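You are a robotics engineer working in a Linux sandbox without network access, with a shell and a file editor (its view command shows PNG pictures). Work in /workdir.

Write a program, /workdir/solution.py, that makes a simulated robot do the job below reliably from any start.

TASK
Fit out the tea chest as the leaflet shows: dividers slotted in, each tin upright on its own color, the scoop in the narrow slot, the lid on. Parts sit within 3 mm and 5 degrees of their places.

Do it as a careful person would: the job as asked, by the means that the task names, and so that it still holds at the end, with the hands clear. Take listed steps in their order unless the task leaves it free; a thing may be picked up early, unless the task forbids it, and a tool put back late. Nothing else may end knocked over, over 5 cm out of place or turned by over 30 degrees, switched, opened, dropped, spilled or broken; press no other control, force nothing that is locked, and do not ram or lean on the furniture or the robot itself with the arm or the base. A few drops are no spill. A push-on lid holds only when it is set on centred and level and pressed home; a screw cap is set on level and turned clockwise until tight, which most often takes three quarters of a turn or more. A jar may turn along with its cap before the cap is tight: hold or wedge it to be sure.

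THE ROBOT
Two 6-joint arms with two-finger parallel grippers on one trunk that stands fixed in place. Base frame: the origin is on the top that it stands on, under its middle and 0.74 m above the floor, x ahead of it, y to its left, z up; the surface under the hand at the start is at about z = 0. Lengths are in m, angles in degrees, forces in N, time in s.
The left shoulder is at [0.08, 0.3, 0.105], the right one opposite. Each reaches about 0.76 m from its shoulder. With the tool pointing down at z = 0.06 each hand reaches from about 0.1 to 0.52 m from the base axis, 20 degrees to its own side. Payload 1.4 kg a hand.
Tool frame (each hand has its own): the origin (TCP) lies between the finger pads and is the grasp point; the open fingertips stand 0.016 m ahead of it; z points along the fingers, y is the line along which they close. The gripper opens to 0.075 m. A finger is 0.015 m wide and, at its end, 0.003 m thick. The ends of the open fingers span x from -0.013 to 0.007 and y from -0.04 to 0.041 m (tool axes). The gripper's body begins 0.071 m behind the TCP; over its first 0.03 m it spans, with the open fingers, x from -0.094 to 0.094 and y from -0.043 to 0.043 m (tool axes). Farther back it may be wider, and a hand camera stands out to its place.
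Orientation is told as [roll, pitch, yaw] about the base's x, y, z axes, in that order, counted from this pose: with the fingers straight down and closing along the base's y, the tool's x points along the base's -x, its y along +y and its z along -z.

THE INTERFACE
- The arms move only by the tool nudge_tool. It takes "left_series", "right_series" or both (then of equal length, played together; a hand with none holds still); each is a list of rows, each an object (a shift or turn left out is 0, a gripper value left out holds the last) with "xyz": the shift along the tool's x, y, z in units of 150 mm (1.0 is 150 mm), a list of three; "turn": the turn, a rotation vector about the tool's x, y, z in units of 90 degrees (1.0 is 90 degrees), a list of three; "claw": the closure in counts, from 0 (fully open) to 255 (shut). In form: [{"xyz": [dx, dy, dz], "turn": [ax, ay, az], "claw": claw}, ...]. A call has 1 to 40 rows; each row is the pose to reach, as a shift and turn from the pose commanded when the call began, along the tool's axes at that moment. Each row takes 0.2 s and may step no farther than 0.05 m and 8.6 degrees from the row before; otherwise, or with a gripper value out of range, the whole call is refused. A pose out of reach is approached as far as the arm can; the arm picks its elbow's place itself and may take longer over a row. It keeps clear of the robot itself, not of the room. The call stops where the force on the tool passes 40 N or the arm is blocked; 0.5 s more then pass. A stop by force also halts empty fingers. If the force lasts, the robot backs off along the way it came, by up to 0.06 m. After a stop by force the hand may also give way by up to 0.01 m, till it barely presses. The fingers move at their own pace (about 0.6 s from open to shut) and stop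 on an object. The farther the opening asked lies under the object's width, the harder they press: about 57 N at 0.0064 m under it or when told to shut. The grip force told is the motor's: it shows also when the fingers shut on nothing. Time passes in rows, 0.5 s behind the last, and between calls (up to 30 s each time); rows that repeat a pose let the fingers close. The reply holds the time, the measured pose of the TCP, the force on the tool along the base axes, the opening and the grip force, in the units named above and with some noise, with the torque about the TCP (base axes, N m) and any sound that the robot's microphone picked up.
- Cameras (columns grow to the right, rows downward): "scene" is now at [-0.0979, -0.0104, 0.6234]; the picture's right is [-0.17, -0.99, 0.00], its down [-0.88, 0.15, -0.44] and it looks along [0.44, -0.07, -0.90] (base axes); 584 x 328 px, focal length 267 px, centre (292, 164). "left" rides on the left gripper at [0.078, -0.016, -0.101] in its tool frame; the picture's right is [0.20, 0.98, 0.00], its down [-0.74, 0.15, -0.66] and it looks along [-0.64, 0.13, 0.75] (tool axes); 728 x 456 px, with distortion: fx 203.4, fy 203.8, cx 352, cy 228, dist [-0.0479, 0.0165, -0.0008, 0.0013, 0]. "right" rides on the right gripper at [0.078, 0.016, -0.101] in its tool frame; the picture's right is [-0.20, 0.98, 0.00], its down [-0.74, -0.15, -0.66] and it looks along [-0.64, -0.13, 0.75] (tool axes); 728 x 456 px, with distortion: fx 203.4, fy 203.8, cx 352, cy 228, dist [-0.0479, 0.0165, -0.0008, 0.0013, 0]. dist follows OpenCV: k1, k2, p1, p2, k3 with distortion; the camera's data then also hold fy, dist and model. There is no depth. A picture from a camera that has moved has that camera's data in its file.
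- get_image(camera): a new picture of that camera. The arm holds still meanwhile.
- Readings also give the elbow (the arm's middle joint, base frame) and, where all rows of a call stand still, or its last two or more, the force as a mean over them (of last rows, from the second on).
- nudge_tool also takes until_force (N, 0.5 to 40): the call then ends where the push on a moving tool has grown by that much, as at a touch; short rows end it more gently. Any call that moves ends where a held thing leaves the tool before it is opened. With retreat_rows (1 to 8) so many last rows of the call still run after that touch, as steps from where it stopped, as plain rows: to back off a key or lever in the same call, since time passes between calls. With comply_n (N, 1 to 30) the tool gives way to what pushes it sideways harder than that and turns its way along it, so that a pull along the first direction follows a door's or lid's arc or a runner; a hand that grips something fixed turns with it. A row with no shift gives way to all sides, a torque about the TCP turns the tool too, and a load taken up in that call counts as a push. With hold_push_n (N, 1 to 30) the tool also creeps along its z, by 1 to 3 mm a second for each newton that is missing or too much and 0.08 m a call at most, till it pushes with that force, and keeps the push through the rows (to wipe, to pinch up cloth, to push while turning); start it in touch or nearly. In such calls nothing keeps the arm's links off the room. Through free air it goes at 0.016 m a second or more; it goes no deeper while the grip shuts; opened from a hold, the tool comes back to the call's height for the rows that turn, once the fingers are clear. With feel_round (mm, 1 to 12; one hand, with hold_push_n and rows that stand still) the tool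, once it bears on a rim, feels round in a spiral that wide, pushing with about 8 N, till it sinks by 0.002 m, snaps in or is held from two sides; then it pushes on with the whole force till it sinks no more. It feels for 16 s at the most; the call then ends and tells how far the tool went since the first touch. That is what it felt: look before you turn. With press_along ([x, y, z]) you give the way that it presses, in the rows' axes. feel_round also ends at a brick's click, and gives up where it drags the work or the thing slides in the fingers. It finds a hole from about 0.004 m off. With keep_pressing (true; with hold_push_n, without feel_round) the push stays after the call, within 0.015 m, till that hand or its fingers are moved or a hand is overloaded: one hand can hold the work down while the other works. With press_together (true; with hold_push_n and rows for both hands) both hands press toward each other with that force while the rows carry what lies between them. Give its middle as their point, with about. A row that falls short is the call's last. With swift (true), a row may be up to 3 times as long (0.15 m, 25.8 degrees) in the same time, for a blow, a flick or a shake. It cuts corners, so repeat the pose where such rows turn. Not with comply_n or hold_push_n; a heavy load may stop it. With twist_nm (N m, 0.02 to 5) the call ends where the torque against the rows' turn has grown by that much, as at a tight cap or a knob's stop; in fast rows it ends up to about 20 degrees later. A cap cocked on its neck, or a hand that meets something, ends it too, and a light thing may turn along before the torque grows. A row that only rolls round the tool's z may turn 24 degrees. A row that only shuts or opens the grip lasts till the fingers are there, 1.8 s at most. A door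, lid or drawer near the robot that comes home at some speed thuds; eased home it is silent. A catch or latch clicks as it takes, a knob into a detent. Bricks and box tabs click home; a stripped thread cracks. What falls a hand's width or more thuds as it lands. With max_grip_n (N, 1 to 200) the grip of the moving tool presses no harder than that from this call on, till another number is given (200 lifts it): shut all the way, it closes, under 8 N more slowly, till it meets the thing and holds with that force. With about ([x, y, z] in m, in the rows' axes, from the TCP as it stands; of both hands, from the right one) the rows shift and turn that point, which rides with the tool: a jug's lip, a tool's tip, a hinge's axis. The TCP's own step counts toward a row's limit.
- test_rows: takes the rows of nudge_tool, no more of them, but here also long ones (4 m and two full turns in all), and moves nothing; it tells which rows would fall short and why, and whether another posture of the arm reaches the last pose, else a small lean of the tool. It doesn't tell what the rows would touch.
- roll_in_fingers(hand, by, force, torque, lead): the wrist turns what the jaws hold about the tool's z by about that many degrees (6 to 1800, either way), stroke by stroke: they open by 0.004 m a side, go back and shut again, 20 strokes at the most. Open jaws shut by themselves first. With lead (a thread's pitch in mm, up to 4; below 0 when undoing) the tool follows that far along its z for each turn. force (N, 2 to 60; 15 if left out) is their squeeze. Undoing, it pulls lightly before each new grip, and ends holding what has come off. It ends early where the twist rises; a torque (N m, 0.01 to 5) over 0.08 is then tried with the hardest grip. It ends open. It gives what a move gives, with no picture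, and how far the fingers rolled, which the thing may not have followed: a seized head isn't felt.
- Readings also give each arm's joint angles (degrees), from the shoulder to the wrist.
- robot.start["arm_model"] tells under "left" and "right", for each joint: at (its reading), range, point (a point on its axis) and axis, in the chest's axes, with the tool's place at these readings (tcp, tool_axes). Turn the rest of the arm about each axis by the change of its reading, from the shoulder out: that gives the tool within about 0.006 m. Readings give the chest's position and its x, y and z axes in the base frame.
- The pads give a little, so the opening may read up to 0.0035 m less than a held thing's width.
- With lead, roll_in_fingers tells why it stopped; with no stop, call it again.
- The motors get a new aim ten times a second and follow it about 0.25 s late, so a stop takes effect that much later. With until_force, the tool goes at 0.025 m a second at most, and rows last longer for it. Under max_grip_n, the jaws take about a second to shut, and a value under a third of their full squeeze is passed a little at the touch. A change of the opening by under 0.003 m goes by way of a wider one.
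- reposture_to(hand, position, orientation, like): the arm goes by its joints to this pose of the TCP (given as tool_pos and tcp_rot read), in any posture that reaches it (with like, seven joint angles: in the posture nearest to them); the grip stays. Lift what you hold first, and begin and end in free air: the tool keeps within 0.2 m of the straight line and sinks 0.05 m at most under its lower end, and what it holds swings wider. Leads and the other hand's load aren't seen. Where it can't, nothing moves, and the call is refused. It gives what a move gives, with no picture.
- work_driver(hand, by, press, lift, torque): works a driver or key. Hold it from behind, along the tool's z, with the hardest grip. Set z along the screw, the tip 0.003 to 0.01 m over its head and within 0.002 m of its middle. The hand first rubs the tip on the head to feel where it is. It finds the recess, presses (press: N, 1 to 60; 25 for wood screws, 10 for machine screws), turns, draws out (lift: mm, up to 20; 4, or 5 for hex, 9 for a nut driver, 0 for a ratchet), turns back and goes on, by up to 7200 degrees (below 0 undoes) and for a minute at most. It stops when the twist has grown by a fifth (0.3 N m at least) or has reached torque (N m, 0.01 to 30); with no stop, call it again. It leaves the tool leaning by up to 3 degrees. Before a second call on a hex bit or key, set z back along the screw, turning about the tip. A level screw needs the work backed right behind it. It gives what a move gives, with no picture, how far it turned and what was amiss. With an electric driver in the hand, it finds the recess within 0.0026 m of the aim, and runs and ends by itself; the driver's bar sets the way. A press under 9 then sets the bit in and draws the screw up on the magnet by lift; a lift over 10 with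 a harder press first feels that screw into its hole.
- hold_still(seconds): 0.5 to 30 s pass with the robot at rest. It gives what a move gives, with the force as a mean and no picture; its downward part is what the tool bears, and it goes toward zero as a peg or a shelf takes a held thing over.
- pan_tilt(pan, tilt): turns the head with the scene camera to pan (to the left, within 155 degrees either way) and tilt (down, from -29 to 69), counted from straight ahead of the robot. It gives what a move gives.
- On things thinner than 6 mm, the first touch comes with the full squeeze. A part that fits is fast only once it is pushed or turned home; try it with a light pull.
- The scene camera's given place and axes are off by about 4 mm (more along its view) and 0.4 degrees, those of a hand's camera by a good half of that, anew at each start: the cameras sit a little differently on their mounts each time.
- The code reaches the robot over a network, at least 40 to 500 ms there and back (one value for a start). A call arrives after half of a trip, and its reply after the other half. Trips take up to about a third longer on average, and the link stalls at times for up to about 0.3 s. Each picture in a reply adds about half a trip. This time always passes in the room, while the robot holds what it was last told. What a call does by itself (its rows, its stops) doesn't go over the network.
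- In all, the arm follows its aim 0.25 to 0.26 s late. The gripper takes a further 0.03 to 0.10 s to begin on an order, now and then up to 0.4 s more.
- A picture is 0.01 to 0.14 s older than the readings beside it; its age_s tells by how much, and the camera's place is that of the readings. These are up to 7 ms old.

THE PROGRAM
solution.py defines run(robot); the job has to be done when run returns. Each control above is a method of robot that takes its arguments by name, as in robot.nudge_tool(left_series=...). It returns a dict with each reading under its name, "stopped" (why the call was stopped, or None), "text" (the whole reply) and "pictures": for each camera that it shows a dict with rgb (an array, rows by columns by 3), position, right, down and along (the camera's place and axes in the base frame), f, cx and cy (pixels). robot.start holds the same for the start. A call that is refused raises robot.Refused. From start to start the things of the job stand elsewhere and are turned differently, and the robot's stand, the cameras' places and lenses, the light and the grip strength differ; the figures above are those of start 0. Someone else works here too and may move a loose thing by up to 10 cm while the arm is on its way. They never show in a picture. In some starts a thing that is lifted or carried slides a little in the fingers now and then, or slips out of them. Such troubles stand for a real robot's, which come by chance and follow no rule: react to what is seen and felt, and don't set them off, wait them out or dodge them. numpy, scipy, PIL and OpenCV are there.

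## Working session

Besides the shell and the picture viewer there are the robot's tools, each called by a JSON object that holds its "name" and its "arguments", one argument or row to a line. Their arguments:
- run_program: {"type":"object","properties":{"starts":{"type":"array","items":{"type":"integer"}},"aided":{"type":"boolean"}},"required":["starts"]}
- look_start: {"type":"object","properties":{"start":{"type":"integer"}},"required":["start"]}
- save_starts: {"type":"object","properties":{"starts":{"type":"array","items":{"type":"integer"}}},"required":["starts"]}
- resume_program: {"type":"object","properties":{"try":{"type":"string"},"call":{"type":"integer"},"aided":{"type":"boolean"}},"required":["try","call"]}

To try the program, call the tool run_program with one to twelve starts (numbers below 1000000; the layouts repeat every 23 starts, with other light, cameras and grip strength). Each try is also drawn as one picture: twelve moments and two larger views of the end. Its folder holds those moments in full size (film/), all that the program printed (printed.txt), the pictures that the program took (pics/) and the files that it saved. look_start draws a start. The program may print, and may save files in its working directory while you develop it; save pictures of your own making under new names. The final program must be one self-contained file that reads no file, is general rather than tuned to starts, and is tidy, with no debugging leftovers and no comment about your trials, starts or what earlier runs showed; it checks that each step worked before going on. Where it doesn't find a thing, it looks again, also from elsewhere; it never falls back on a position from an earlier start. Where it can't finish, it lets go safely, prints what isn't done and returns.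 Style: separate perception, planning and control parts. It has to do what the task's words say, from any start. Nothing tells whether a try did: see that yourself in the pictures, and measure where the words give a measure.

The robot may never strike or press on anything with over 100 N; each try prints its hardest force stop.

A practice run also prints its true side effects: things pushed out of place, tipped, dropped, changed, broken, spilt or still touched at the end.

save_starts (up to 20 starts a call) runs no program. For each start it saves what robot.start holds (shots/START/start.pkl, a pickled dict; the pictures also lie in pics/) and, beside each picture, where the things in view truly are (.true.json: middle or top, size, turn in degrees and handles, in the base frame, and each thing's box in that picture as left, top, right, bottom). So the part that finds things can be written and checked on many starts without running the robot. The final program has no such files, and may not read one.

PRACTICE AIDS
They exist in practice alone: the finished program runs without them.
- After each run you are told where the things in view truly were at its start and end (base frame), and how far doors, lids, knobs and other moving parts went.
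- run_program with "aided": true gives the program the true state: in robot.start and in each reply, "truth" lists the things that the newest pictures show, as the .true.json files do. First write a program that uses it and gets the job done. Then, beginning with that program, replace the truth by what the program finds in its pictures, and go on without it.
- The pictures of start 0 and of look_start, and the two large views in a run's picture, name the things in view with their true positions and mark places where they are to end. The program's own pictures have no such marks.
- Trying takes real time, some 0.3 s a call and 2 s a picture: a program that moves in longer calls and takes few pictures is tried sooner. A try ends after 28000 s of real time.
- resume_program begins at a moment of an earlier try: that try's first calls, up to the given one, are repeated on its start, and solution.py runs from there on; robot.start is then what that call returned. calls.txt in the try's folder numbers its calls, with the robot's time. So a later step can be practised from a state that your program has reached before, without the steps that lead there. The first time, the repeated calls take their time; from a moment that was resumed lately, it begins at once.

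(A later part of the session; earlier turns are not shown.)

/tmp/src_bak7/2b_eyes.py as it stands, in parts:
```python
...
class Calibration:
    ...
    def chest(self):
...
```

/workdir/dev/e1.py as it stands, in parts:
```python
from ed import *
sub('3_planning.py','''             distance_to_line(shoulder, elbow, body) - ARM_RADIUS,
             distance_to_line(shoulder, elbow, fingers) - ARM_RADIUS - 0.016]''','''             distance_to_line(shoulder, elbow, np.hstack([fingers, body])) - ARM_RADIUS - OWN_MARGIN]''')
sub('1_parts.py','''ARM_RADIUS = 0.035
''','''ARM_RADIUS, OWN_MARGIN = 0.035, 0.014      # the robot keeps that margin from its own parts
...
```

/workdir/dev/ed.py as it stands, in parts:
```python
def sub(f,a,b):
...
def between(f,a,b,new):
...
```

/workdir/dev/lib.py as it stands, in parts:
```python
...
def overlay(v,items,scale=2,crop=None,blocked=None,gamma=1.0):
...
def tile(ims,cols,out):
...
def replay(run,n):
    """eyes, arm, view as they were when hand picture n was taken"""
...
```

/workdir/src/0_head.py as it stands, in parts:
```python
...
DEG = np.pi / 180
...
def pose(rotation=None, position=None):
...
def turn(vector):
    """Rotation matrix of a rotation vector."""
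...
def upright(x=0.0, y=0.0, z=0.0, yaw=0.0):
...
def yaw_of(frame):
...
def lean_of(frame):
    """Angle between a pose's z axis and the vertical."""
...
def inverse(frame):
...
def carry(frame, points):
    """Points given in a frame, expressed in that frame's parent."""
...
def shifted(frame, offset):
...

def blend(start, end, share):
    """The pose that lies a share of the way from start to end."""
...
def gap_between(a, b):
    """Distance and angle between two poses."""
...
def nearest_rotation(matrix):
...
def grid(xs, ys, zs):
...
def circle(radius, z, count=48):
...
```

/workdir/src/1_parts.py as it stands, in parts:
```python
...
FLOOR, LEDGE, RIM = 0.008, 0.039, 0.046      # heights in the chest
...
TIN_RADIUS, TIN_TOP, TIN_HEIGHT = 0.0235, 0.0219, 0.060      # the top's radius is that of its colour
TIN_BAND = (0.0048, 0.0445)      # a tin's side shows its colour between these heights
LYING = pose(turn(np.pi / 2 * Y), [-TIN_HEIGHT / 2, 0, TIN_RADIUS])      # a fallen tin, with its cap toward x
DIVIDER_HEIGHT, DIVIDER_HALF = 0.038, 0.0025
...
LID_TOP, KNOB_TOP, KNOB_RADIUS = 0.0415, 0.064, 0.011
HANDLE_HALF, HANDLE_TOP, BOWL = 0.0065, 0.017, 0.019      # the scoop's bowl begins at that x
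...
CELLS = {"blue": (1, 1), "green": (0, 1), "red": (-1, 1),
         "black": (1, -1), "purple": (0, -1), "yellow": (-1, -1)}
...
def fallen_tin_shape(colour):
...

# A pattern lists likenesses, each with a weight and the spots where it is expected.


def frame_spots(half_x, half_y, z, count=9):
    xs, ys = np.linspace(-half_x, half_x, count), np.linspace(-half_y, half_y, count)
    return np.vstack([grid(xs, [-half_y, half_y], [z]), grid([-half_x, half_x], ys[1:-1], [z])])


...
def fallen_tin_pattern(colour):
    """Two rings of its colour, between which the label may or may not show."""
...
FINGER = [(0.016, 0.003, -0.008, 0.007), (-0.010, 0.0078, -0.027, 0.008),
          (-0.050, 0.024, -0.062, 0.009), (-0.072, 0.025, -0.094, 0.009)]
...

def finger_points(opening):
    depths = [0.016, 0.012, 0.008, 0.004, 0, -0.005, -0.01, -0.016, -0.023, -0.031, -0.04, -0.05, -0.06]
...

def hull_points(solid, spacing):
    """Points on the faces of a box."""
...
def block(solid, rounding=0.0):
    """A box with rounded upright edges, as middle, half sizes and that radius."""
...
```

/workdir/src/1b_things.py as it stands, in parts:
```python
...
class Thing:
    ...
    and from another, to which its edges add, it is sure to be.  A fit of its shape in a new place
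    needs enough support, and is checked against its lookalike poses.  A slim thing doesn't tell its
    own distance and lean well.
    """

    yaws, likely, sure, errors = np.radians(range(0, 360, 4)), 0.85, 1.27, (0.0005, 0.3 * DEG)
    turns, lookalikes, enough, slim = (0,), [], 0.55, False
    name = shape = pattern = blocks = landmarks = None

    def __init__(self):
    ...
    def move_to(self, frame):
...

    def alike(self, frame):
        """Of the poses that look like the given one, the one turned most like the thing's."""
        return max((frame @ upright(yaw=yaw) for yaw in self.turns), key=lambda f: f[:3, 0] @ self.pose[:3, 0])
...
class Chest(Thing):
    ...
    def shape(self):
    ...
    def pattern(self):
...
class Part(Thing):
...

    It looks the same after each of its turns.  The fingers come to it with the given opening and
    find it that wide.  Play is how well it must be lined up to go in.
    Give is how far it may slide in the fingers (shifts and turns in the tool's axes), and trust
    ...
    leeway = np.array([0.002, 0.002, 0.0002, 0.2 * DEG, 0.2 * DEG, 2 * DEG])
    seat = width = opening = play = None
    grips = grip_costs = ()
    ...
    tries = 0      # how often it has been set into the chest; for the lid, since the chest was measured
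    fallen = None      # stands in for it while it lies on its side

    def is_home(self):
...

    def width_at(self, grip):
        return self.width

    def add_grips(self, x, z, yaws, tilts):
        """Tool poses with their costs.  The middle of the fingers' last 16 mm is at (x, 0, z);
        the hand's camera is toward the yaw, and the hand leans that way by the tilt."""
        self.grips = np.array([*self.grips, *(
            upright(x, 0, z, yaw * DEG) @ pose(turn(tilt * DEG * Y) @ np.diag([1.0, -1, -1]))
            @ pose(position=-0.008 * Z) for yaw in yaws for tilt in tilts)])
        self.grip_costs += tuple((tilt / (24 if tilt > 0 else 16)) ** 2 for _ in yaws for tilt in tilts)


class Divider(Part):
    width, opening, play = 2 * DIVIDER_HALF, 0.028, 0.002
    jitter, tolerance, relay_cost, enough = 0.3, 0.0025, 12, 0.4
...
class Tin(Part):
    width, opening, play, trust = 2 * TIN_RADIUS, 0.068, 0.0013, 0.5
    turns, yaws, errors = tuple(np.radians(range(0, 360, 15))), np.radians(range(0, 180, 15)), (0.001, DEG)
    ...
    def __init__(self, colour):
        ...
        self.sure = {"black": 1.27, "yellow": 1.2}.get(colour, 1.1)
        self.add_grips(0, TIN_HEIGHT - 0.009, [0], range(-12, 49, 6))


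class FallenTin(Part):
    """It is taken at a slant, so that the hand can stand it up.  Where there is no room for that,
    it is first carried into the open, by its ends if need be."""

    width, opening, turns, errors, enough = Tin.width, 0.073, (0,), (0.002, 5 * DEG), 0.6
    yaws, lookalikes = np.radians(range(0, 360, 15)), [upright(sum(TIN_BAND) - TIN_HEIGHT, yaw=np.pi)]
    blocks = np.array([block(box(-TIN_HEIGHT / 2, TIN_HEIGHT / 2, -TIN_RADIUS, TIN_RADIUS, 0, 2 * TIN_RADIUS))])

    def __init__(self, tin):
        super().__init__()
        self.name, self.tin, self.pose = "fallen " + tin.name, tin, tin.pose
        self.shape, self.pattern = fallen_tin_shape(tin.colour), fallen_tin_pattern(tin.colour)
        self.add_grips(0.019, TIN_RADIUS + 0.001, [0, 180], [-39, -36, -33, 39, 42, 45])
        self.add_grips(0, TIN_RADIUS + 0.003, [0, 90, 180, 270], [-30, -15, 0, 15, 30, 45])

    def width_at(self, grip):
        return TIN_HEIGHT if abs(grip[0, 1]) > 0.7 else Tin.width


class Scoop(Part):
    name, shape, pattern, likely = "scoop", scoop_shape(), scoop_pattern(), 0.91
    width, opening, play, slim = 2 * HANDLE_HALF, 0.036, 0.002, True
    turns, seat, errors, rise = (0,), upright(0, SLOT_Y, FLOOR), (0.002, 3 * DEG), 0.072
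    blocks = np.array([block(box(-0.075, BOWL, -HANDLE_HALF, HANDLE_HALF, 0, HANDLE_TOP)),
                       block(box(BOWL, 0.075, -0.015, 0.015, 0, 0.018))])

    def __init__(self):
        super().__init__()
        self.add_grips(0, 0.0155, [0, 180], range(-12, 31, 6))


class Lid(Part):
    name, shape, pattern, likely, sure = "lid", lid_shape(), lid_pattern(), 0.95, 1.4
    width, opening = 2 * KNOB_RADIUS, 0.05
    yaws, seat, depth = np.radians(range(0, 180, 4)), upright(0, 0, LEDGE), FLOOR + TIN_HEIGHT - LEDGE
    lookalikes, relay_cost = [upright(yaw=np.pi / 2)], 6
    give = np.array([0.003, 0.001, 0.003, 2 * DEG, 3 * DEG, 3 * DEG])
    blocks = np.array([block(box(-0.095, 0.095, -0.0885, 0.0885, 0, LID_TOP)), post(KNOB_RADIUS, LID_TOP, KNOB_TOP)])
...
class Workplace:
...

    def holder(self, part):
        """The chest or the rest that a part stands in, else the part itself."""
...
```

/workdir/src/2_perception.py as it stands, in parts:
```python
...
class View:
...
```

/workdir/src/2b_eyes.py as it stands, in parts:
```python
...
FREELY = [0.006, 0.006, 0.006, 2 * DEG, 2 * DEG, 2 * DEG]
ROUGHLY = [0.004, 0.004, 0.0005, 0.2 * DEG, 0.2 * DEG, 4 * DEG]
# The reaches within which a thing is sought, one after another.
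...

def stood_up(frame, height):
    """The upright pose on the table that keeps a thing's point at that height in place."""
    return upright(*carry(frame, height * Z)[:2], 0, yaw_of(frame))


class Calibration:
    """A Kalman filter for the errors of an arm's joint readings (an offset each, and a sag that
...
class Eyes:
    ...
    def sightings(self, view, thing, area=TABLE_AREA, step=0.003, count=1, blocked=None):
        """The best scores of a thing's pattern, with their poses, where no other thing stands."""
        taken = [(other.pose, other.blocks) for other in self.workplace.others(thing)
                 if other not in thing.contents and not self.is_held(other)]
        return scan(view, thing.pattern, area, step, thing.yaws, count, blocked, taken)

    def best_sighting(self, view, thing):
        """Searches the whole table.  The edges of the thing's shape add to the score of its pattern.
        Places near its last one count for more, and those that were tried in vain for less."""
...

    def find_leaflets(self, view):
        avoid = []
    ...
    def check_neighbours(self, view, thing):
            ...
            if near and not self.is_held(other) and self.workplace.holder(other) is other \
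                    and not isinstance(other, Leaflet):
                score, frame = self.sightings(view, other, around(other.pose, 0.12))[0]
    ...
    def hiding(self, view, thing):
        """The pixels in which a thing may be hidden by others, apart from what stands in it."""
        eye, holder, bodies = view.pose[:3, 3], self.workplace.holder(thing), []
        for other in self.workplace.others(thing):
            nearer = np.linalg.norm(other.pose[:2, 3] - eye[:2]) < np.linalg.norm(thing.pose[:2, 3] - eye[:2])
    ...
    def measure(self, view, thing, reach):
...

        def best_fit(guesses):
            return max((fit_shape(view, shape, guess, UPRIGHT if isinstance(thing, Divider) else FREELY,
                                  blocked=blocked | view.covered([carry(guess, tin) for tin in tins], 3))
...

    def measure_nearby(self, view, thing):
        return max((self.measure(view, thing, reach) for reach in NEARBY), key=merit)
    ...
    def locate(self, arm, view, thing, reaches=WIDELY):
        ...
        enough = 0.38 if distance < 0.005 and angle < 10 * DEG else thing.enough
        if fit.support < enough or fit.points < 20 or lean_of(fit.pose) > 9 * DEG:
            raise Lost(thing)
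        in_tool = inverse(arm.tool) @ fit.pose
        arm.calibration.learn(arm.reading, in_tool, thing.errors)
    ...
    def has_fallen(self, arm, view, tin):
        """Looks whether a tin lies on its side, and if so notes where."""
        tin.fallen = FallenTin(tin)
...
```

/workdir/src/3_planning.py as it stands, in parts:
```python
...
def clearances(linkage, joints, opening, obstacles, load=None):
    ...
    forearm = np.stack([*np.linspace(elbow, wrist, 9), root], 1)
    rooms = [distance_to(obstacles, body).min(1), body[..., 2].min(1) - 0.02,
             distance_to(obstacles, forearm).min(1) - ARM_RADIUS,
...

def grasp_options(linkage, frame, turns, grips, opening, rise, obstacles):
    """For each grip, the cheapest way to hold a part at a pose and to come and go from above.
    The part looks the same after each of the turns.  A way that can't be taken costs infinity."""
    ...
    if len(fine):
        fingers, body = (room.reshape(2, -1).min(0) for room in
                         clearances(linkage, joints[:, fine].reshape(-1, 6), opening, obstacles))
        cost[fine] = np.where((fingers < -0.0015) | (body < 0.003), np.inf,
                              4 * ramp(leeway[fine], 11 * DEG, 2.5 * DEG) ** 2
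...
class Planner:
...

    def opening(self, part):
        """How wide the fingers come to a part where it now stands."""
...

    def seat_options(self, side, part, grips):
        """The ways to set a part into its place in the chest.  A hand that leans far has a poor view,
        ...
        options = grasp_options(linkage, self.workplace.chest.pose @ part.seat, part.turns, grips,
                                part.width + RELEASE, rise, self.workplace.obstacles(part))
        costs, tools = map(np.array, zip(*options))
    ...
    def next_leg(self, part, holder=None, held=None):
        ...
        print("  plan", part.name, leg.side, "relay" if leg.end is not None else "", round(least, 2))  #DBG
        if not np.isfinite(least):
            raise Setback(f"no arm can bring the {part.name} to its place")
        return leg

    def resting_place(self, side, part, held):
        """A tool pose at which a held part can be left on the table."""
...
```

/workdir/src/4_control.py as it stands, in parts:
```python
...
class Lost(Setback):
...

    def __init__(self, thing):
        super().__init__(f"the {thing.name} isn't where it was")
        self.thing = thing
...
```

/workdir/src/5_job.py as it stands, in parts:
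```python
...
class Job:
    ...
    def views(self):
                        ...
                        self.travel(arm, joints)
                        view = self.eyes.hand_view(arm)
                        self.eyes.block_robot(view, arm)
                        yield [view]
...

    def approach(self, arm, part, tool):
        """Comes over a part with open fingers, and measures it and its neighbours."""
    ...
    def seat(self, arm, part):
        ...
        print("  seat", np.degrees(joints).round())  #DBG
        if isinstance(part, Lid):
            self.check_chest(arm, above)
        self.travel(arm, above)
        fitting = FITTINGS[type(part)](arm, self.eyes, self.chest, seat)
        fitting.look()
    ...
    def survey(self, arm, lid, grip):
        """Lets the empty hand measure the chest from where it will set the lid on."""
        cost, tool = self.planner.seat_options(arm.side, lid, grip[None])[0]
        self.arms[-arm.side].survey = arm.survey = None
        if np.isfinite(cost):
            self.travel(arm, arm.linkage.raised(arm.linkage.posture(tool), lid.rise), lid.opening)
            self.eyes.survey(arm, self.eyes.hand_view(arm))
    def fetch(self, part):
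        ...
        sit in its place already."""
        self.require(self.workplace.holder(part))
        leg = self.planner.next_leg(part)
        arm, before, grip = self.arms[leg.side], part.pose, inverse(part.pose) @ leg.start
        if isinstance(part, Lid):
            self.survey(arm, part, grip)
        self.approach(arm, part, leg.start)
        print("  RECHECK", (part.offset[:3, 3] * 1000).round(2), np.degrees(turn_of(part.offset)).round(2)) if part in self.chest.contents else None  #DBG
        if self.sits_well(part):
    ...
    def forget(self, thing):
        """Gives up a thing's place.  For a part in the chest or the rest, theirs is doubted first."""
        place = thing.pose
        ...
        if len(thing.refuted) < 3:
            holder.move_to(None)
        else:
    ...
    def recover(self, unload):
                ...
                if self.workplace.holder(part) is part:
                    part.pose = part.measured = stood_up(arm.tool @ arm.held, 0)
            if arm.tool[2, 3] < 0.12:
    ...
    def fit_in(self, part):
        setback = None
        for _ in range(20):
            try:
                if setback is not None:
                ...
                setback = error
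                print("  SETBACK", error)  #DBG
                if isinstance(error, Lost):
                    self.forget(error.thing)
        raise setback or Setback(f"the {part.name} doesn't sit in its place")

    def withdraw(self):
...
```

```bash
cd /workdir/runs; grep -n -A75 "^== lid" 049_start218/trace.txt | cut -c1-160 | head -110
```

```text
402:== lid
403-  plan lid -1  0.47
404-    [288] chest r0 sup 0.43 n 312 d [1.3 1.1 0.9] [-0.6 -0.1 -0.3]
405-    [288] chest r0.04 sup 0.73 n 486 d [5.6 1.3 1.4] [-0.1  0.1 -0.5]
406-  INJECT bias [ 0.006 -0.006 -2.213]
407-    [290] lid r0 sup 1.00 n 253 d [-1.1 -3.4  0.2] [-0.5  0.3 -0.4]
408-    [292] lid r0 sup 1.00 n 244 d [-0.5  0.  -1.3] [-0.4  0.4 -0. ]
409-    [295] lid r0 sup 1.00 n 226 d [-0.4  0.  -1.2] [-0.5  0.2  0. ]
410-  width 0.0226 held vs plan [ 0.  -0.1 -0.3] [-0.1  0.1 -0.1] [-7. 28. 84. 53.  5. 15.]
411-  plan lid -1  0.05
412-  seat [ 42.  31.  70.  64.  -4. -16.]
413-  viewpoints [np.float64(-0.02), np.float64(-0.0), np.float64(0.02)] 16
414-  check 0.91 107 0.0019
415-    [300] held 0.97 n 218 | 0.97 n 218 [ 0.  -0.  -0.1] [-0.   0.1  0. ] | 0.97 n 218 [ 0.  -0.  -0.1] [-0.   0.1  0. ]
416-    [302] held 0.99 n 223 | 0.99 n 224 [ 0.  -0.  -0.1] [-0.   0.1  0. ] | 0.99 n 224 [ 0.  -0.  -0.1] [-0.   0.1  0. ]
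417-   corners [18. 18. 27.  8.]
418-    [305] held 0.97 n 220 | 0.98 n 221 [ 0.  -0.  -0.1] [-0.   0.1  0. ] | 0.98 n 221 [-0.  -0.  -0.1] [-0.   0.1  0. ]
419-   hover [ 3.7   4.43 -0.38] [-2.68  3.1   0.14] top 8.9 chest [386.1  -7. ] 88.3
420-   stage [ 3.2   4.4  12.22] [-2.92  2.88 -0.  ] top 21.5 chest [386.1  -7. ] 88.3
421-   stage [-2.03 -2.26 11.33] [-2.86  2.39 -0.33] top 19.7 chest [386.1  -7. ] 88.3
422-   stage [-3.33 -5.66  5.62] [-0.88 -0.3  -0.36] top 7.5 chest [386.1  -7. ] 88.3
423-   stage [-0.53 -4.29  4.5 ] [-0.87 -0.66 -0.1 ] top 6.9 chest [386.1  -7. ] 88.3
424-    [313] lid r0 sup 0.25 n 53 d [ 2.6  9.7 -2.8] [-5.3 -1.2  0.2]
425-    [313] lid r0.01 sup 0.83 n 193 d [ 3.4 -6.9  7.9] [ 2.8  1.5 -2.4]
426-  PLACED [-3.05 -2.27  6.14] [ 2.77  1.91 -0.15]
427-  plan lid 1  1.27
428-    [318] lid r0 sup 0.53 n 122 d [ 1.6 -3.4  2.2] [-1.5  1.2 -2.6]
429-    [318] lid r0.01 sup 0.89 n 203 d [ 1.9 -8.5  1.1] [ 0.3  0.6 -1.7]
430-    [320] lid r0 sup 0.55 n 127 d [ 2.1 -4.3  0.9] [-1.2  0.9 -2.5]
431-    [320] lid r0.01 sup 0.88 n 198 d [ 2.4 -8.   0. ] [ 0.4  0.4 -1.8]
432-  RECHECK [-2.64 -1.75  5.11] [ 2.9   1.67 -0.23]
433-    [322] lid r0 sup 0.53 n 118 d [ 1.7 -2.2  2.2] [ 0.1  1.2 -1.8]
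434-    [322] lid r0.01 sup 0.86 n 192 d [ 1.5 -8.7  2.2] [ 0.1  0.9 -1.8]
435-    [324] lid r0 sup 0.51 n 112 d [ 1.7 -4.6  2.1] [-1.1  1.  -2.3]
436-    [324] lid r0.01 sup 0.86 n 186 d [ 2.  -8.4  1.1] [ 0.3  0.5 -1.6]
437-    [327] lid r0 sup 0.41 n 93 d [ 1.  -2.9  1.8] [-0.3 -0.6 -1.5]
438-    [327] lid r0.01 sup 0.82 n 177 d [ 1.  -8.3  0.9] [ 0.4  0.5 -1.9]
439-  width 0.0226 held vs plan [-0.1  0.3  0.2] [-0.3  0.   0.2] [-40.  37.  58.  70.   2.  -7.]
440-  plan lid 1  0.01
441-  seat [-43.  33.  67.  65.  -3. -11.]
442-  viewpoints [np.float64(-0.03), np.float64(-0.03), np.float64(0.14)] 15
443-  check 0.93 140 0.0093
444-    [332] held 0.83 n 218 | 0.84 n 219 [ 0.1  0.  -0.1] [ 0. -0.  0.] | 0.84 n 219 [ 0.2  0.  -0.1] [ 0.  -0.1  0. ]
445-    [334] held 0.84 n 220 | 0.84 n 219 [ 0.1  0.  -0.1] [-0. -0. -0.] | 0.85 n 221 [ 0.1  0.  -0.1] [-0. -0. -0.]
446-   corners [27.  8. 19. 18.]
447-    [337] held 0.80 n 208 | 0.79 n 206 [ 0.1  0.  -0.1] [ 0.  -0.1  0. ] | 0.79 n 207 [ 0.1  0.  -0.1] [ 0.  -0.1  0. ]
448-   hover [-5.24  4.54 -0.72] [-2.53 -2.55 -0.13] top 7.4 chest [386.1  -7. ] 88.3
449-   stage [-6.3   6.46 12.57] [-2.25 -1.82 -0.25] top 19.1 chest [386.1  -7. ] 88.3
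450-   stage [-1.52 -0.24 12.08] [-2.6  -1.72 -0.32] top 19.0 chest [386.1  -7. ] 88.3
451-   stage [ 0.42 -2.36  5.89] [ 0.09  0.74 -0.1 ] top 7.2 chest [386.1  -7. ] 88.3
452-   stage [-2.18 -1.13  5.63] [-0.45  1.25 -0.27] top 8.4 chest [386.1  -7. ] 88.3
453-    [345] lid r0 sup 0.31 n 70 d [ 4.5 -1.  -4.9] [-0.3  1.7 -0. ]
454-    [345] lid r0.01 sup 0.64 n 147 d [ 2.7 12.9  8.8] [ 2.4  3.3 -2.1]
455-  PLACED [ 0.03 21.54  8.16] [ 2.11  2.59 -0.38]
456-  plan lid 1  0.45
457-    [347] lid r0 sup 0.38 n 83 d [ 2.1 -0.   0.3] [-0.5  0.3 -0.3]
458-    [347] lid r0.01 sup 0.61 n 140 d [ 2.6 -8.6  1.1] [ 0.3  0.7 -1.7]
459-    [349] lid r0 sup 0.28 n 69 d [ 1.2 -2.8  1. ] [-4.6 -1.   0.4]
460-    [349] lid r0.01 sup 0.56 n 134 d [ 2.4 -8.3  1.6] [ 0.2  0.8 -1.8]
461-  RECHECK [-0.12 21.79  8.67] [ 1.96  2.64 -0.47]
462-    [351] lid r0 sup 0.42 n 97 d [ 1.9 -4.8  1.6] [-1.2  1.2 -2.7]
463-    [351] lid r0.01 sup 0.55 n 126 d [ 2.1 -9.4  0.6] [ 0.7  0.6 -1.6]
464-    [353] lid r0 sup 0.28 n 61 d [ 2.2 -2.4  0.8] [-3.6 -0.2 -0.5]
465-    [353] lid r0.01 sup 0.55 n 129 d [  1.8 -16.   -8.3] [ 0.5  0.8 -2.5]
466-    [355] lid r0 sup 0.20 n 51 d [-2.5  1.2 -2.6] [ 1.2 -0.2  1.7]
467-    [355] lid r0.01 sup 0.33 n 8 d [-9.4  0.1 24.6] [ 2.6  1.7 -3.3]
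468-  SETBACK the lid isn't where it was
469-  find 359 {'che': 0.71}
470-  find 365 {'che': 0.71}
471-  find 367 {'che': 0.71}
472-  find 369 {'che': 0.71}
473-  find 371 {'che': 0.71}
474-  find 375 {'che': 0.71}
475-  find 377 {'che': 0.71}
476-  find 379 {'che': 0.71}
477-  find 381 {'che': 0.71}
```

```bash
cd /workdir; cp -r src /tmp/src_bak13; cat dev/ed.py; cd dev; python3 ov.py 049_start218 345,353,355,347 2 0.5
```

```text
def sub(f,a,b):
    f='/workdir/src/'+f; s=open(f).read(); assert s.count(a)==1,(f,s.count(a),a); open(f,'w').write(s.replace(a,b))
def between(f,a,b,new):
    f='/workdir/src/'+f; s=open(f).read(); assert s.count(a)==1,(f,s.count(a),a); i=s.index(a); j=s.index(b,i+1) if b else len(s); open(f,'w').write(s[:i]+new+s[j:])
```

View /workdir/view/a.png

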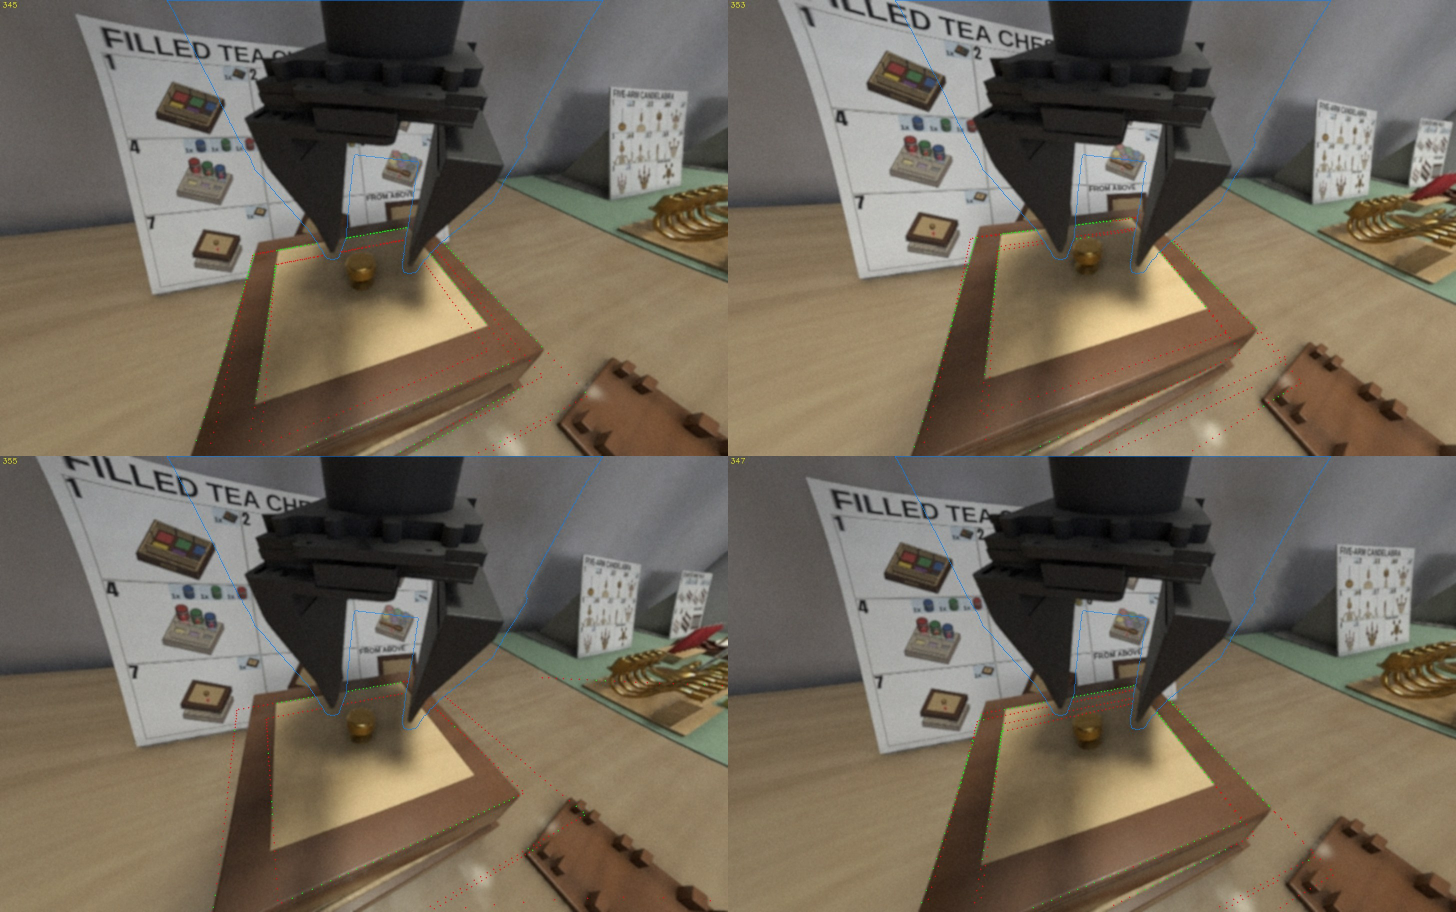

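```bash
cd /workdir/dev; cat > /tmp/e.py <<'E'
from ed import *
# ---- parts
between('1_parts.py','def finger_points(opening):','def hull_points','''def finger_surface():
    """Points on the shut fingers from the tips back, and the way that each goes as they open."""
    depths = [0.016, 0.012, 0.008, 0.004, 0, -0.005, -0.01, -0.016, -0.023, -0.031, -0.04, -0.05, -0.06]
    table = np.array(FINGER[::-1])
    points = []
    for z in depths:
        thick, x0, x1 = (np.interp(z, table[:, 0], column) for column in table.T[1:])
        points.append(grid(np.linspace(x0, x1, 4), [-thick, -1e-6, 1e-6, thick], [z]))
    return np.vstack(points), np.sign(np.vstack(points) * Y) / 2


FINGER_POINTS, FINGER_WAYS = finger_surface()


def finger_points(opening):
    """Points on the fingers at one opening, or at each of several."""
    return FINGER_POINTS + np.multiply.outer(opening, FINGER_WAYS)


''')
sub('1_parts.py','''# A pattern lists likenesses, each with a weight and the spots where it is expected.

''','''# A pattern lists likenesses, each with a weight and the spots where it is expected.


def moved_pattern(pattern, frame):
    return [(name, weight, carry(frame, spots)) for name, weight, spots in pattern]

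''')
# ---- things
sub('1b_things.py','''    needs enough support, and is checked against its lookalike poses.  A slim thing doesn't tell its
    own distance and lean well.
    """
''','''    needs enough support, and is checked against its lookalike poses.  A slim thing doesn't tell its
    own distance and lean well.  One that is astray needn't stand on the table: it is sought in each
    of its stances, which are poses over a spot of the table.
    """
''')
sub('1b_things.py','''    turns, lookalikes, enough, slim = (0,), [], 0.55, False
    name = shape = pattern = blocks = landmarks = None
''','''    turns, lookalikes, stances, enough, slim, astray = (0,), [], [], 0.55, False, False
    name = colour = shape = pattern = blocks = landmarks = None
''')
sub('1b_things.py','''    def alike(self, frame):
        """Of the poses''','''    def pattern_at(self, stance):
        return moved_pattern(self.pattern, stance)

    def alike(self, frame):
        """Of the poses''')
sub('1b_things.py','''    It looks the same after each of its turns.  The fingers come to it with the given opening and
    find it that wide.  Play''','''    It looks the same after each of its turns.  The fingers come to it open by a margin more than
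    its width.  Play''')
sub('1b_things.py','''    seat = width = opening = play = None''','''    seat = width = margin = play = None''')
sub('1b_things.py','''    fallen = None      # stands in for it while it lies on its side
''','''    fallen = None      # stands in for it while it is astray
''')
sub('1b_things.py','''    def width_at(self, grip):
        return self.width

    def add_grips''','''    def width_at(self, grip):
        return self.width

    def expect_at(self, frame):
        """Notes where it is to be looked for.  If it is astray, it may lie on top of other things there."""
        self.pose = upright(*frame[:2, 3], RIM * self.astray, yaw_of(frame))

    def drop(self, frame):
        """Notes that it has left the fingers at a pose."""
        self.astray = bool(self.stances)
        self.expect_at(frame)
        self.measured = self.pose

    def add_grips''')
sub('1b_things.py','width, opening, play = 2 * DIVIDER_HALF, 0.028, 0.002','width, margin, play = 2 * DIVIDER_HALF, 0.023, 0.002')
sub('1b_things.py','width, opening, play, trust = 2 * TIN_RADIUS, 0.068, 0.0013, 0.5','width, margin, play, trust = 2 * TIN_RADIUS, 0.021, 0.0013, 0.5')
sub('1b_things.py','width, opening, play, slim = 2 * HANDLE_HALF, 0.036, 0.002, True','width, margin, play, slim = 2 * HANDLE_HALF, 0.023, 0.002, True')
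sub('1b_things.py','''    width, opening = 2 * KNOB_RADIUS, 0.05
''','''    width, margin = 2 * KNOB_RADIUS, 0.028
    stances = ([upright(z=z) for z in (0, 0.022, 0.044, 0.066)]
               + [pose(turn(14 * DEG * axis), 0.028 * Z) for axis in circle(1, 0, 8)])
''')
between('1b_things.py','''        self.add_grips(0, TIN_HEIGHT - 0.009, [0], range(-12, 49, 6))''','class Scoop(Part)','''        self.add_grips(0, TIN_HEIGHT - 0.009, [0], range(-12, 49, 6))

    def drop(self, frame):
        self.fallen = FallenTin(self)
        self.fallen.drop(frame)


def tipped(height, slope):
    """The pose of a fallen tin with its middle at a height and its cap raised by so many degrees."""
    return pose(turn(-slope * DEG * Y), height * Z) @ upright(z=-TIN_RADIUS)


class FallenTin(Part):
    """A tin that may lie in any way; its frame is that of one on its side.  It is taken near its cap,
    so that the hand can stand it up.  Where there is no room for that, it is first laid down in the
    open, and for that it may be taken anywhere, even by its ends."""

    width, margin, turns, enough, astray = Tin.width, 0.012, (0,), 0.6, True
    yaws, lookalikes = np.radians(range(0, 360, 15)), [upright(sum(TIN_BAND) - TIN_HEIGHT, yaw=np.pi)]
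    stances = ([tipped(TIN_RADIUS, 0), tipped(TIN_HEIGHT / 2, 90)]
               + [tipped(z, slope) for z in (0.045, 0.065, 0.085) for slope in (-50, -25, 0, 25, 50, 90)])
    blocks = np.array([block(box(-TIN_HEIGHT / 2, TIN_HEIGHT / 2, -TIN_RADIUS, TIN_RADIUS, 0, 2 * TIN_RADIUS))])

    def __init__(self, tin):
        super().__init__()
        self.name, self.tin, self.colour, self.pose = "fallen " + tin.name, tin, tin.colour, tin.pose
        self.shape, self.pattern = fallen_tin_shape(tin.colour), fallen_tin_pattern(tin.colour)
        self.add_grips(0, TIN_HEIGHT - 0.009, range(0, 360, 30), [-12, 9, 30])
        self.grips = LYING @ self.grips
        self.add_grips(0.019, TIN_RADIUS + 0.001, [0], [39, 42, 45])
        self.add_grips(0.019, TIN_RADIUS + 0.001, [180], [-39, -36, -33])
        self.add_grips(-0.012, TIN_RADIUS + 0.001, [0], [-36])
        self.add_grips(-0.012, TIN_RADIUS + 0.001, [180], [42])
        self.add_grips(0, TIN_RADIUS + 0.003, [0, 90, 180, 270], [-30, -15, 0, 15, 30, 45])

    def width_at(self, grip):
        return TIN_HEIGHT if abs(grip[0, 1]) > 0.9 else Tin.width

    def pattern_at(self, stance):
        return self.tin.pattern_at(stance @ LYING) if stance[2, 0] > 0.99 else super().pattern_at(stance)

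    def alike(self, frame):
        axis, side = frame[:3, 0], np.cross(self.pose[:3, 2], frame[:3, 0])
        rotation = nearest_rotation(np.column_stack([axis, side, np.cross(axis, side)]))
        return pose(rotation, carry(frame, TIN_RADIUS * Z)) @ upright(z=-TIN_RADIUS)


''')
sub('1b_things.py','''    def holder(self, part):''','''    def settle(self, fallen):
        """Gives a fallen tin up if it turns out to stand on the table or in its own cell, and tells so."""
        tin, frame = fallen.tin, fallen.pose @ LYING
        offset = inverse(self.chest.pose @ tin.seat) @ frame
        if lean_of(frame) < 9 * DEG and np.linalg.norm(offset[:3, 3]) < 0.012:
            self.chest.contents[tin], tin.fallen = tin.seat, None
            self.chest.move_to(self.chest.pose)
        elif lean_of(frame) < 9 * DEG and frame[2, 3] < 0.012 and distance_to(self.obstacles(fallen), frame[:3, 3]) > 0.012:
            tin.pose, tin.measured, tin.fallen = stood_up(frame, TIN_HEIGHT), frame, None
        return tin.fallen is None

    def holder(self, part):''')
# ---- eyes
sub('2b_eyes.py','''ROUGHLY = [''','''ANYHOW = [0.01, 0.01, 0.01, 8 * DEG, 8 * DEG, 8 * DEG]
ROUGHLY = [''')
between('2b_eyes.py','''        return scan(view, thing.pattern, area, step, thing.yaws, count, blocked, taken)''','''    def find_leaflets''','''        found = [(score, frame @ stance) for stance in (thing.stances if thing.astray else [upright()])
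                 for score, frame in scan(view, thing.pattern_at(stance), area, step, thing.yaws, count, blocked,
                                          taken if stance[2, 3] < 0.01 or stance[2, 3] == TIN_HEIGHT / 2 else ())]
        return sorted(found, key=lambda sighting: -sighting[0])[:6 * count]

    def best_sighting(self, view, thing):
        """Searches the whole table.  The edges of the thing's shape add to the score of its pattern.
        Places near its last one count for more, and those that were tried in vain for less."""
        def weighed(score, frame):
            if score > 0.4:
                score += 0.6 * fit_shape(view, thing.shape, frame, ROUGHLY, (3, 2, 1.5)).support
            if thing.measured is not None and gap_between(frame, thing.measured)[0] < 0.13:
                score += 0.15
            tries = sum(np.linalg.norm((frame - place)[:2, 3]) < 0.03 for place in thing.refuted)
            return score - 0.2 * min(tries, 2), frame

        return max((weighed(*sighting) for sighting in self.sightings(view, thing, count=4 + 4 * len(thing.refuted))),
                   key=lambda sighting: sighting[0])

''')
sub('2b_eyes.py','''                    and not isinstance(other, Leaflet):''','''                    and not (other.astray or isinstance(other, Leaflet)):''')
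sub('2b_eyes.py','''        eye, holder, bodies = view.pose[:3, 3], self.workplace.holder(thing), []
        for other in self.workplace.others(thing):''','''        eye, holder, bodies = view.pose[:3, 3], self.workplace.holder(thing), []
        for other in [] if thing.astray else self.workplace.others(thing):''')
between('2b_eyes.py','''        def best_fit(guesses):
            return max((fit_shape(view, shape, guess, UPRIGHT''','''    def measure_nearby''','''        chest, radii = self.workplace.chest, (10, 6, 4, 2.5, 1.5, 1.5)[not (thing.astray and reach):]
        spread = ANYHOW if thing.astray else UPRIGHT if isinstance(thing, Divider) else FREELY
        walls = (chest.pose, chest.walls) if isinstance(thing, FallenTin) else None

        def best_fit(guesses):
            fits = [fit_shape(view, shape, guess, spread, radii, walls=walls,
                              blocked=blocked | view.covered([carry(guess, tin) for tin in tins], 3))
                    for guess in guesses]
            return max((fit for fit in fits if not has_other_colour(view, thing, fit.pose, blocked)), key=merit,
                       default=Fit(thing.pose, 0, 0))

        if not reach:
            fit = best_fit([thing.pose])
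        else:
            sightings = self.sightings(view, thing, around(thing.pose, reach), 0.002, 5, blocked)
            guesses = [thing.pose] + [frame for score, frame in sightings if score > 0.5 * thing.likely]
            if thing.landmarks:
                guesses += [self.by_landmarks(view, thing, guess).pose for guess in guesses]
            fit = best_fit(guesses + [thing.pose @ upright(*step) for step in STEPS[1:]])
            for others in ([upright(), *thing.lookalikes], [upright()]):
                fit = best_fit([fit.pose @ other @ upright(*step) for step in STEPS for other in others])
        return fit._replace(pose=thing.alike(fit.pose))

''')
sub('2b_eyes.py','''class Calibration:''','''def has_other_colour(view, thing, frame, blocked):
    """Whether a tin at a pose would show the colour of another beside its edges."""
    if thing.colour is None:
        return False
    edges = thing.shape.edges
    edges = edges[~hidden_by(thing.shape.solids, edges[:, :3], carry(inverse(frame), view.pose[:3, 3]))]
    spots = carry(frame, edges[:, :3] + 0.003 * edges[:, 6:9])
    columns, rows = np.rint(view.pixels(spots[view.shows(spots, blocked)])).astype(int).T
    shares = {colour: view.likeness(colour)[rows, columns].sum() for colour in CELLS}
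    return max(shares.values()) > max(2 * shares[thing.colour], 0.25 * len(rows))


class Calibration:''')
sub('2b_eyes.py','''        if fit.support < enough or fit.points < 20 or lean_of(fit.pose) > 9 * DEG:
            raise Lost(thing)
''','''        if fit.support < enough or fit.points < 20 or (lean_of(fit.pose) > 9 * DEG and not thing.astray):
            raise Lost(thing)
        if thing.astray:
            thing.pose, thing.measured, thing.refuted = fit.pose, fit.pose, []
            return fit.pose
''')
sub('2b_eyes.py','''"""Looks whether a tin lies on its side, and if so notes where."""''','''"""Looks whether a tin has fallen over, and if so notes how it lies."""''')
# ---- planning
sub('3_planning.py','''def grasp_options(linkage, frame, turns, grips, opening, rise, obstacles):
    """For each grip, the cheapest''','''def grasp_options(linkage, frame, turns, grips, openings, rise, obstacles):
    """For each grip with its opening, the cheapest''')
sub('3_planning.py','''        fingers, body = (room.reshape(2, -1).min(0) for room in
                         clearances(linkage, joints[:, fine].reshape(-1, 6), opening, obstacles))
        cost[fine] = np.where((fingers < -0.0015) | (body < 0.003), np.inf,''','''        openings = np.tile(np.tile(openings, len(turns))[fine], 2)
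        fingers, body = (room.reshape(2, -1).min(0) for room in
                         clearances(linkage, joints[:, fine].reshape(-1, 6), openings, obstacles))
        cost[fine] = np.where((fingers < -0.0015) | (body < 0.003), np.inf,''')
sub('3_planning.py','''    rooms = [distance_to(obstacles, body).min(1), body[..., 2].min(1) - 0.02,''','''    rooms = [distance_to(obstacles, body).min(1), body[..., 2].min(1) - 0.02, 0.03 + 20 * fingers[..., 2].min(1),''')
between('3_planning.py','''    def opening(self, part):''','''    def seat_options''','''    def opening(self, part, grip):
        """How wide the fingers come to a part where it now stands."""
        return part.width_at(grip) + (RELEASE if self.is_hemmed_in(part) else part.margin)

    def table_options(self, side, part, frame, grips, turns=None):
        """The ways to take a part from, or set it down at, a place."""
        return grasp_options(self.linkages[side], frame, turns or part.turns, grips,
                             [self.opening(part, grip) for grip in grips], part.rise, self.workplace.obstacles(part))

''')
sub('3_planning.py','''                                part.width + RELEASE, rise, self.workplace.obstacles(part))''','''                                [part.width + RELEASE] * len(grips), rise, self.workplace.obstacles(part))''')
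sub('3_planning.py','''        if not np.isfinite(least):
            raise Setback(f"no arm can bring the {part.name} to its place")''','''        if not np.isfinite(least):
            raise (OutOfReach if holder is None else Stuck)(part)''')
E
PYTHONPATH=.:$PYTHONPATH python3 /tmp/e.py; grep -n "opening" ../src/5_job.py
```

```text
23:    def travel(self, arm, joints, opening=None):
25:        self.go(arm, joints, opening)
27:    def go(self, arm, joints, opening=None):
37:        path = self.planner.path(arm.side, start, end, max(arm.width, opening or 0), arm.load, arm.part)
38:        arm.follow([*lead, *path, *tail], opening)
98:        self.travel(arm, arm.linkage.posture(shifted(tool, part.rise * Z)), self.planner.opening(part))
109:        holder, opening, goal = self.workplace.holder(part), self.planner.opening(part), part.pose @ grip
114:            if stray(finger_points(opening)[:16], arm.tool, goal) < 0.15 * (opening - part.width) + 0.0005:
135:    def let_go(self, arm, opening, rise):
137:        arm.set_fingers(opening)
147:        self.let_go(arm, part.opening, part.rise)
190:        self.let_go(arm, self.planner.opening(part), 0.05)
208:            self.travel(arm, arm.linkage.raised(arm.linkage.posture(tool), lid.rise), lid.opening)
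```

```bash
cd /workdir/dev; cat > /tmp/e.py <<'E'
from ed import *
between('1b_things.py','''    def expect_at(self, frame):''','''    def add_grips''','''    def drop(self, frame):
        """Notes that it has gone astray near a pose."""
        self.astray = bool(self.stances)
        self.pose = self.measured = stood_up(frame, 0)

''')
sub('2b_eyes.py','''        taken = [(other.pose, other.blocks) for other in self.workplace.others(thing)
                 if other not in thing.contents and not self.is_held(other)]
        found = [(score, frame @ stance) for stance in (thing.stances if thing.astray else [upright()])
                 for score, frame in scan(view, thing.pattern_at(stance), area, step, thing.yaws, count, blocked,
                                          taken if stance[2, 3] < 0.01 or stance[2, 3] == TIN_HEIGHT / 2 else ())]
''','''        others = self.workplace.leaflets if thing.astray else self.workplace.others(thing)
        taken = [(other.pose, other.blocks) for other in others
                 if other not in thing.contents and not self.is_held(other)]
        found = [(score, frame @ stance) for stance in (thing.stances if thing.astray else [upright()])
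                 for score, frame in scan(view, thing.pattern_at(stance), area, step, thing.yaws, count, blocked, taken)]
''')
between('2b_eyes.py','def stood_up(frame, height):','def has_other_colour','')
sub('0_head.py','def blend(start','''def stood_up(frame, height):
    """The upright pose on the table that keeps a thing's point at that height in place."""
    return upright(*carry(frame, height * Z)[:2], 0, yaw_of(frame))


def blend(start''')
sub('3_planning.py','''            raise (OutOfReach if holder is None else Stuck)(part)''','''            if holder is not None:
                raise BadGrip(f"the {part.name} can't be brought to its place in this grip")
            raise Lost(part if np.isfinite(floor) else self.workplace.chest, "is out of reach")''')
sub('3_planning.py','''    def resting_place(''','''    def lookout(self, part):
        """An arm and a tool pose from which to look down on a part; others after each look in vain."""
        grips = np.array([upright(-0.025, 0, 0.1) @ pose(turn(tilt * DEG * Y) @ np.diag([1.0, -1, -1]))
                          for tilt in (0, 20)])
        options = [(cost + 2 * i, side, tool) for side, linkage in self.linkages.items() for yaw in Tin.turns[::3]
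                   for i, (cost, tool) in enumerate(grasp_options(linkage, stood_up(part.pose, 0), [yaw], grips,
                                                                  [0.06] * 2, 0.05, self.workplace.obstacles(part)))
                   if np.isfinite(cost)]
        if not options:
            raise Lost(part, "is out of reach")
        _, side, tool = sorted(options, key=lambda option: option[0])[len(part.refuted) % len(options)]
        return side, shifted(tool, 0.05 * Z)

    def resting_place(''')
sub('4_control.py','''    def __init__(self, thing):
        super().__init__(f"the {thing.name} isn't where it was")''','''    def __init__(self, thing, trouble="isn't where it was"):
        super().__init__(f"the {thing.name} {trouble}")''')
between('5_job.py','''    def approach(self, arm, part, tool):''','''        view = self.eyes.hand_view(arm)
        try:''','''    def inspect(self, part):
        """Looks from high up how a part lies that has gone astray."""
        side, tool = self.planner.lookout(part)
        arm = self.arms[side]
        self.travel(arm, arm.linkage.posture(tool), 0.06)
        self.look_at(arm, part)

    def approach(self, arm, part, grip):
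        """Comes over a part with open fingers, and measures it and its neighbours."""
        self.travel(arm, arm.linkage.posture(shifted(part.pose @ grip, part.rise * Z)),
                    self.planner.opening(part, grip))
''')
sub('5_job.py','self.planner.opening(part), part.pose @ grip','self.planner.opening(part, grip), part.pose @ grip')
sub('5_job.py','self.let_go(arm, part.opening, part.rise)','self.let_go(arm, part.width + part.margin, part.rise)')
sub('5_job.py','self.let_go(arm, self.planner.opening(part), 0.05)','self.let_go(arm, self.planner.opening(part, inverse(arm.held)), 0.05)')
sub('5_job.py','''        if isinstance(part, Lid):
            self.go(arm, arm.calibration.joints(arm.survey[0]))
''','''        if isinstance(part, Lid):
            part.astray = True
            self.go(arm, arm.calibration.joints(arm.survey[0]))
''')
sub('5_job.py','''        """Lets the empty hand measure the chest from where it will set the lid on."""''','''        """Lets the empty hand measure the chest from where it will set the lid on.  A lid that lies
        astray on the chest has to be set down beside it first."""''')
sub('5_job.py','''        if np.isfinite(cost):
            self.travel(arm, arm.linkage.raised(arm.linkage.posture(tool), lid.rise), lid.opening)''','''        if np.isfinite(cost) and (lid in self.chest.contents or lid.pose[2, 3] < 0.012):
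            self.travel(arm, arm.linkage.raised(arm.linkage.posture(tool), lid.rise), lid.width + lid.margin)''')
sub('5_job.py','''        self.require(self.workplace.holder(part))
        leg = self.planner.next_leg(part)
''','''        self.require(self.workplace.holder(part))
        if part.astray and part not in self.chest.contents:
            self.inspect(part)
            if isinstance(part, FallenTin) and self.workplace.settle(part):
                return False
        leg = self.planner.next_leg(part)
''')
sub('5_job.py','self.approach(arm, part, leg.start)','self.approach(arm, part, grip)')
between('5_job.py','''        """Gives up a thing's place.''','''            holder.move_to(None)''','''        """Gives up a thing's place.  A tin or the lid may have come to lie askew in the chest; for
        other parts in it or in the rest, the place of the whole is doubted first."""
        holder = self.workplace.holder(thing)
        thing.refuted.append(thing.pose)
        if holder is not thing and isinstance(thing, (Tin, Lid)):
            del holder.contents[thing]
            thing.drop(thing.pose)
        elif len(thing.refuted) < 3:
''')
sub('5_job.py','''                    part.pose = part.measured = stood_up(arm.tool @ arm.held, 0)''','''                    part.drop(arm.tool @ arm.held)''')
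sub('5_job.py','''        setback = None
        for _ in range(20):
            try:''','''        setback, troubles = None, []
        for _ in range(36):
            try:''')
sub('5_job.py','''                print("  SETBACK", error)  #DBG
''','''                print("  SETBACK", error)  #DBG
                troubles.append(str(error))
                if troubles.count(str(error)) > 6:
                    break
''')
E
PYTHONPATH=.:$PYTHONPATH python3 /tmp/e.py
cat > t80.py <<'E'
from lib import *
import time
ims=[]
for run,n,col in (('049_start214',178,'black'),('049_start208',169,'black'),('049_start212',202,'purple'),('049_start212',233,'purple'),('049_start213',186,'black'),('049_start207',194,'black')):
    eyes,arm,v=replay(run,n); w=eyes.workplace; tin=[t for t in w.tins if t.colour==col][0]
    p=(tin.fallen or tin).pose; tin.fallen=None; tin.pose=p
    f0=eyes.measure(v,tin,0.04)
    tin.drop(p); t=tin.fallen
    for reach in (0.04,0.13):
        t0=time.time(); f=eyes.measure(v,t,reach); T=f.pose@LYING
        print(run,n,'tin',round(f0.support,2),reach,'sup %.2f n %d'%(f.support,f.points),carry(T,0.03*Z),'lean',round(lean_of(T)/DEG),'roll',round(np.arcsin(f.pose[2,1])/DEG),'t %.1f'%(time.time()-t0))
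    ims.append(overlay(v,[(t.shape,f.pose)],2,(300,220)))
tile(ims,3,'/workdir/view/a.png')
E
python3 t80.py
```

```text
049_start214 178 tin 0.29 0.04 sup 0.44 n 38 [0.31  0.169 0.074] lean 56 roll 0 t 1.3
049_start214 178 tin 0.29 0.13 sup 0.42 n 30 [0.305 0.123 0.038] lean 87 roll 0 t 2.3
049_start208 169 tin 0.0 0.04 sup 0.48 n 39 [0.34  0.173 0.068] lean 97 roll 0 t 1.5
049_start208 169 tin 0.0 0.13 sup 0.47 n 54 [0.448 0.241 0.038] lean 42 roll 0 t 3.1
049_start212 202 tin 0.24 0.04 sup 0.62 n 15 [ 0.28  -0.003  0.023] lean 87 roll 0 t 1.6
049_start212 202 tin 0.24 0.13 sup 0.62 n 15 [ 0.28  -0.003  0.023] lean 87 roll 0 t 2.0
049_start212 233 tin 0.07 0.04 sup 0.68 n 41 [0.347 0.061 0.059] lean 120 roll 0 t 1.2
049_start212 233 tin 0.07 0.13 sup 0.67 n 41 [0.347 0.061 0.058] lean 120 roll 0 t 2.2
049_start213 186 tin 0.29 0.04 sup 0.73 n 53 [ 0.288 -0.23   0.031] lean 91 roll 0 t 1.3
049_start213 186 tin 0.29 0.13 sup 0.73 n 53 [ 0.288 -0.23   0.031] lean 91 roll 0 t 2.0
049_start207 194 tin 0.36 0.04 sup 0.71 n 37 [0.162 0.024 0.029] lean 69 roll 0 t 1.1
049_start207 194 tin 0.36 0.13 sup 0.71 n 37 [0.162 0.024 0.029] lean 69 roll 0 t 2.4
```

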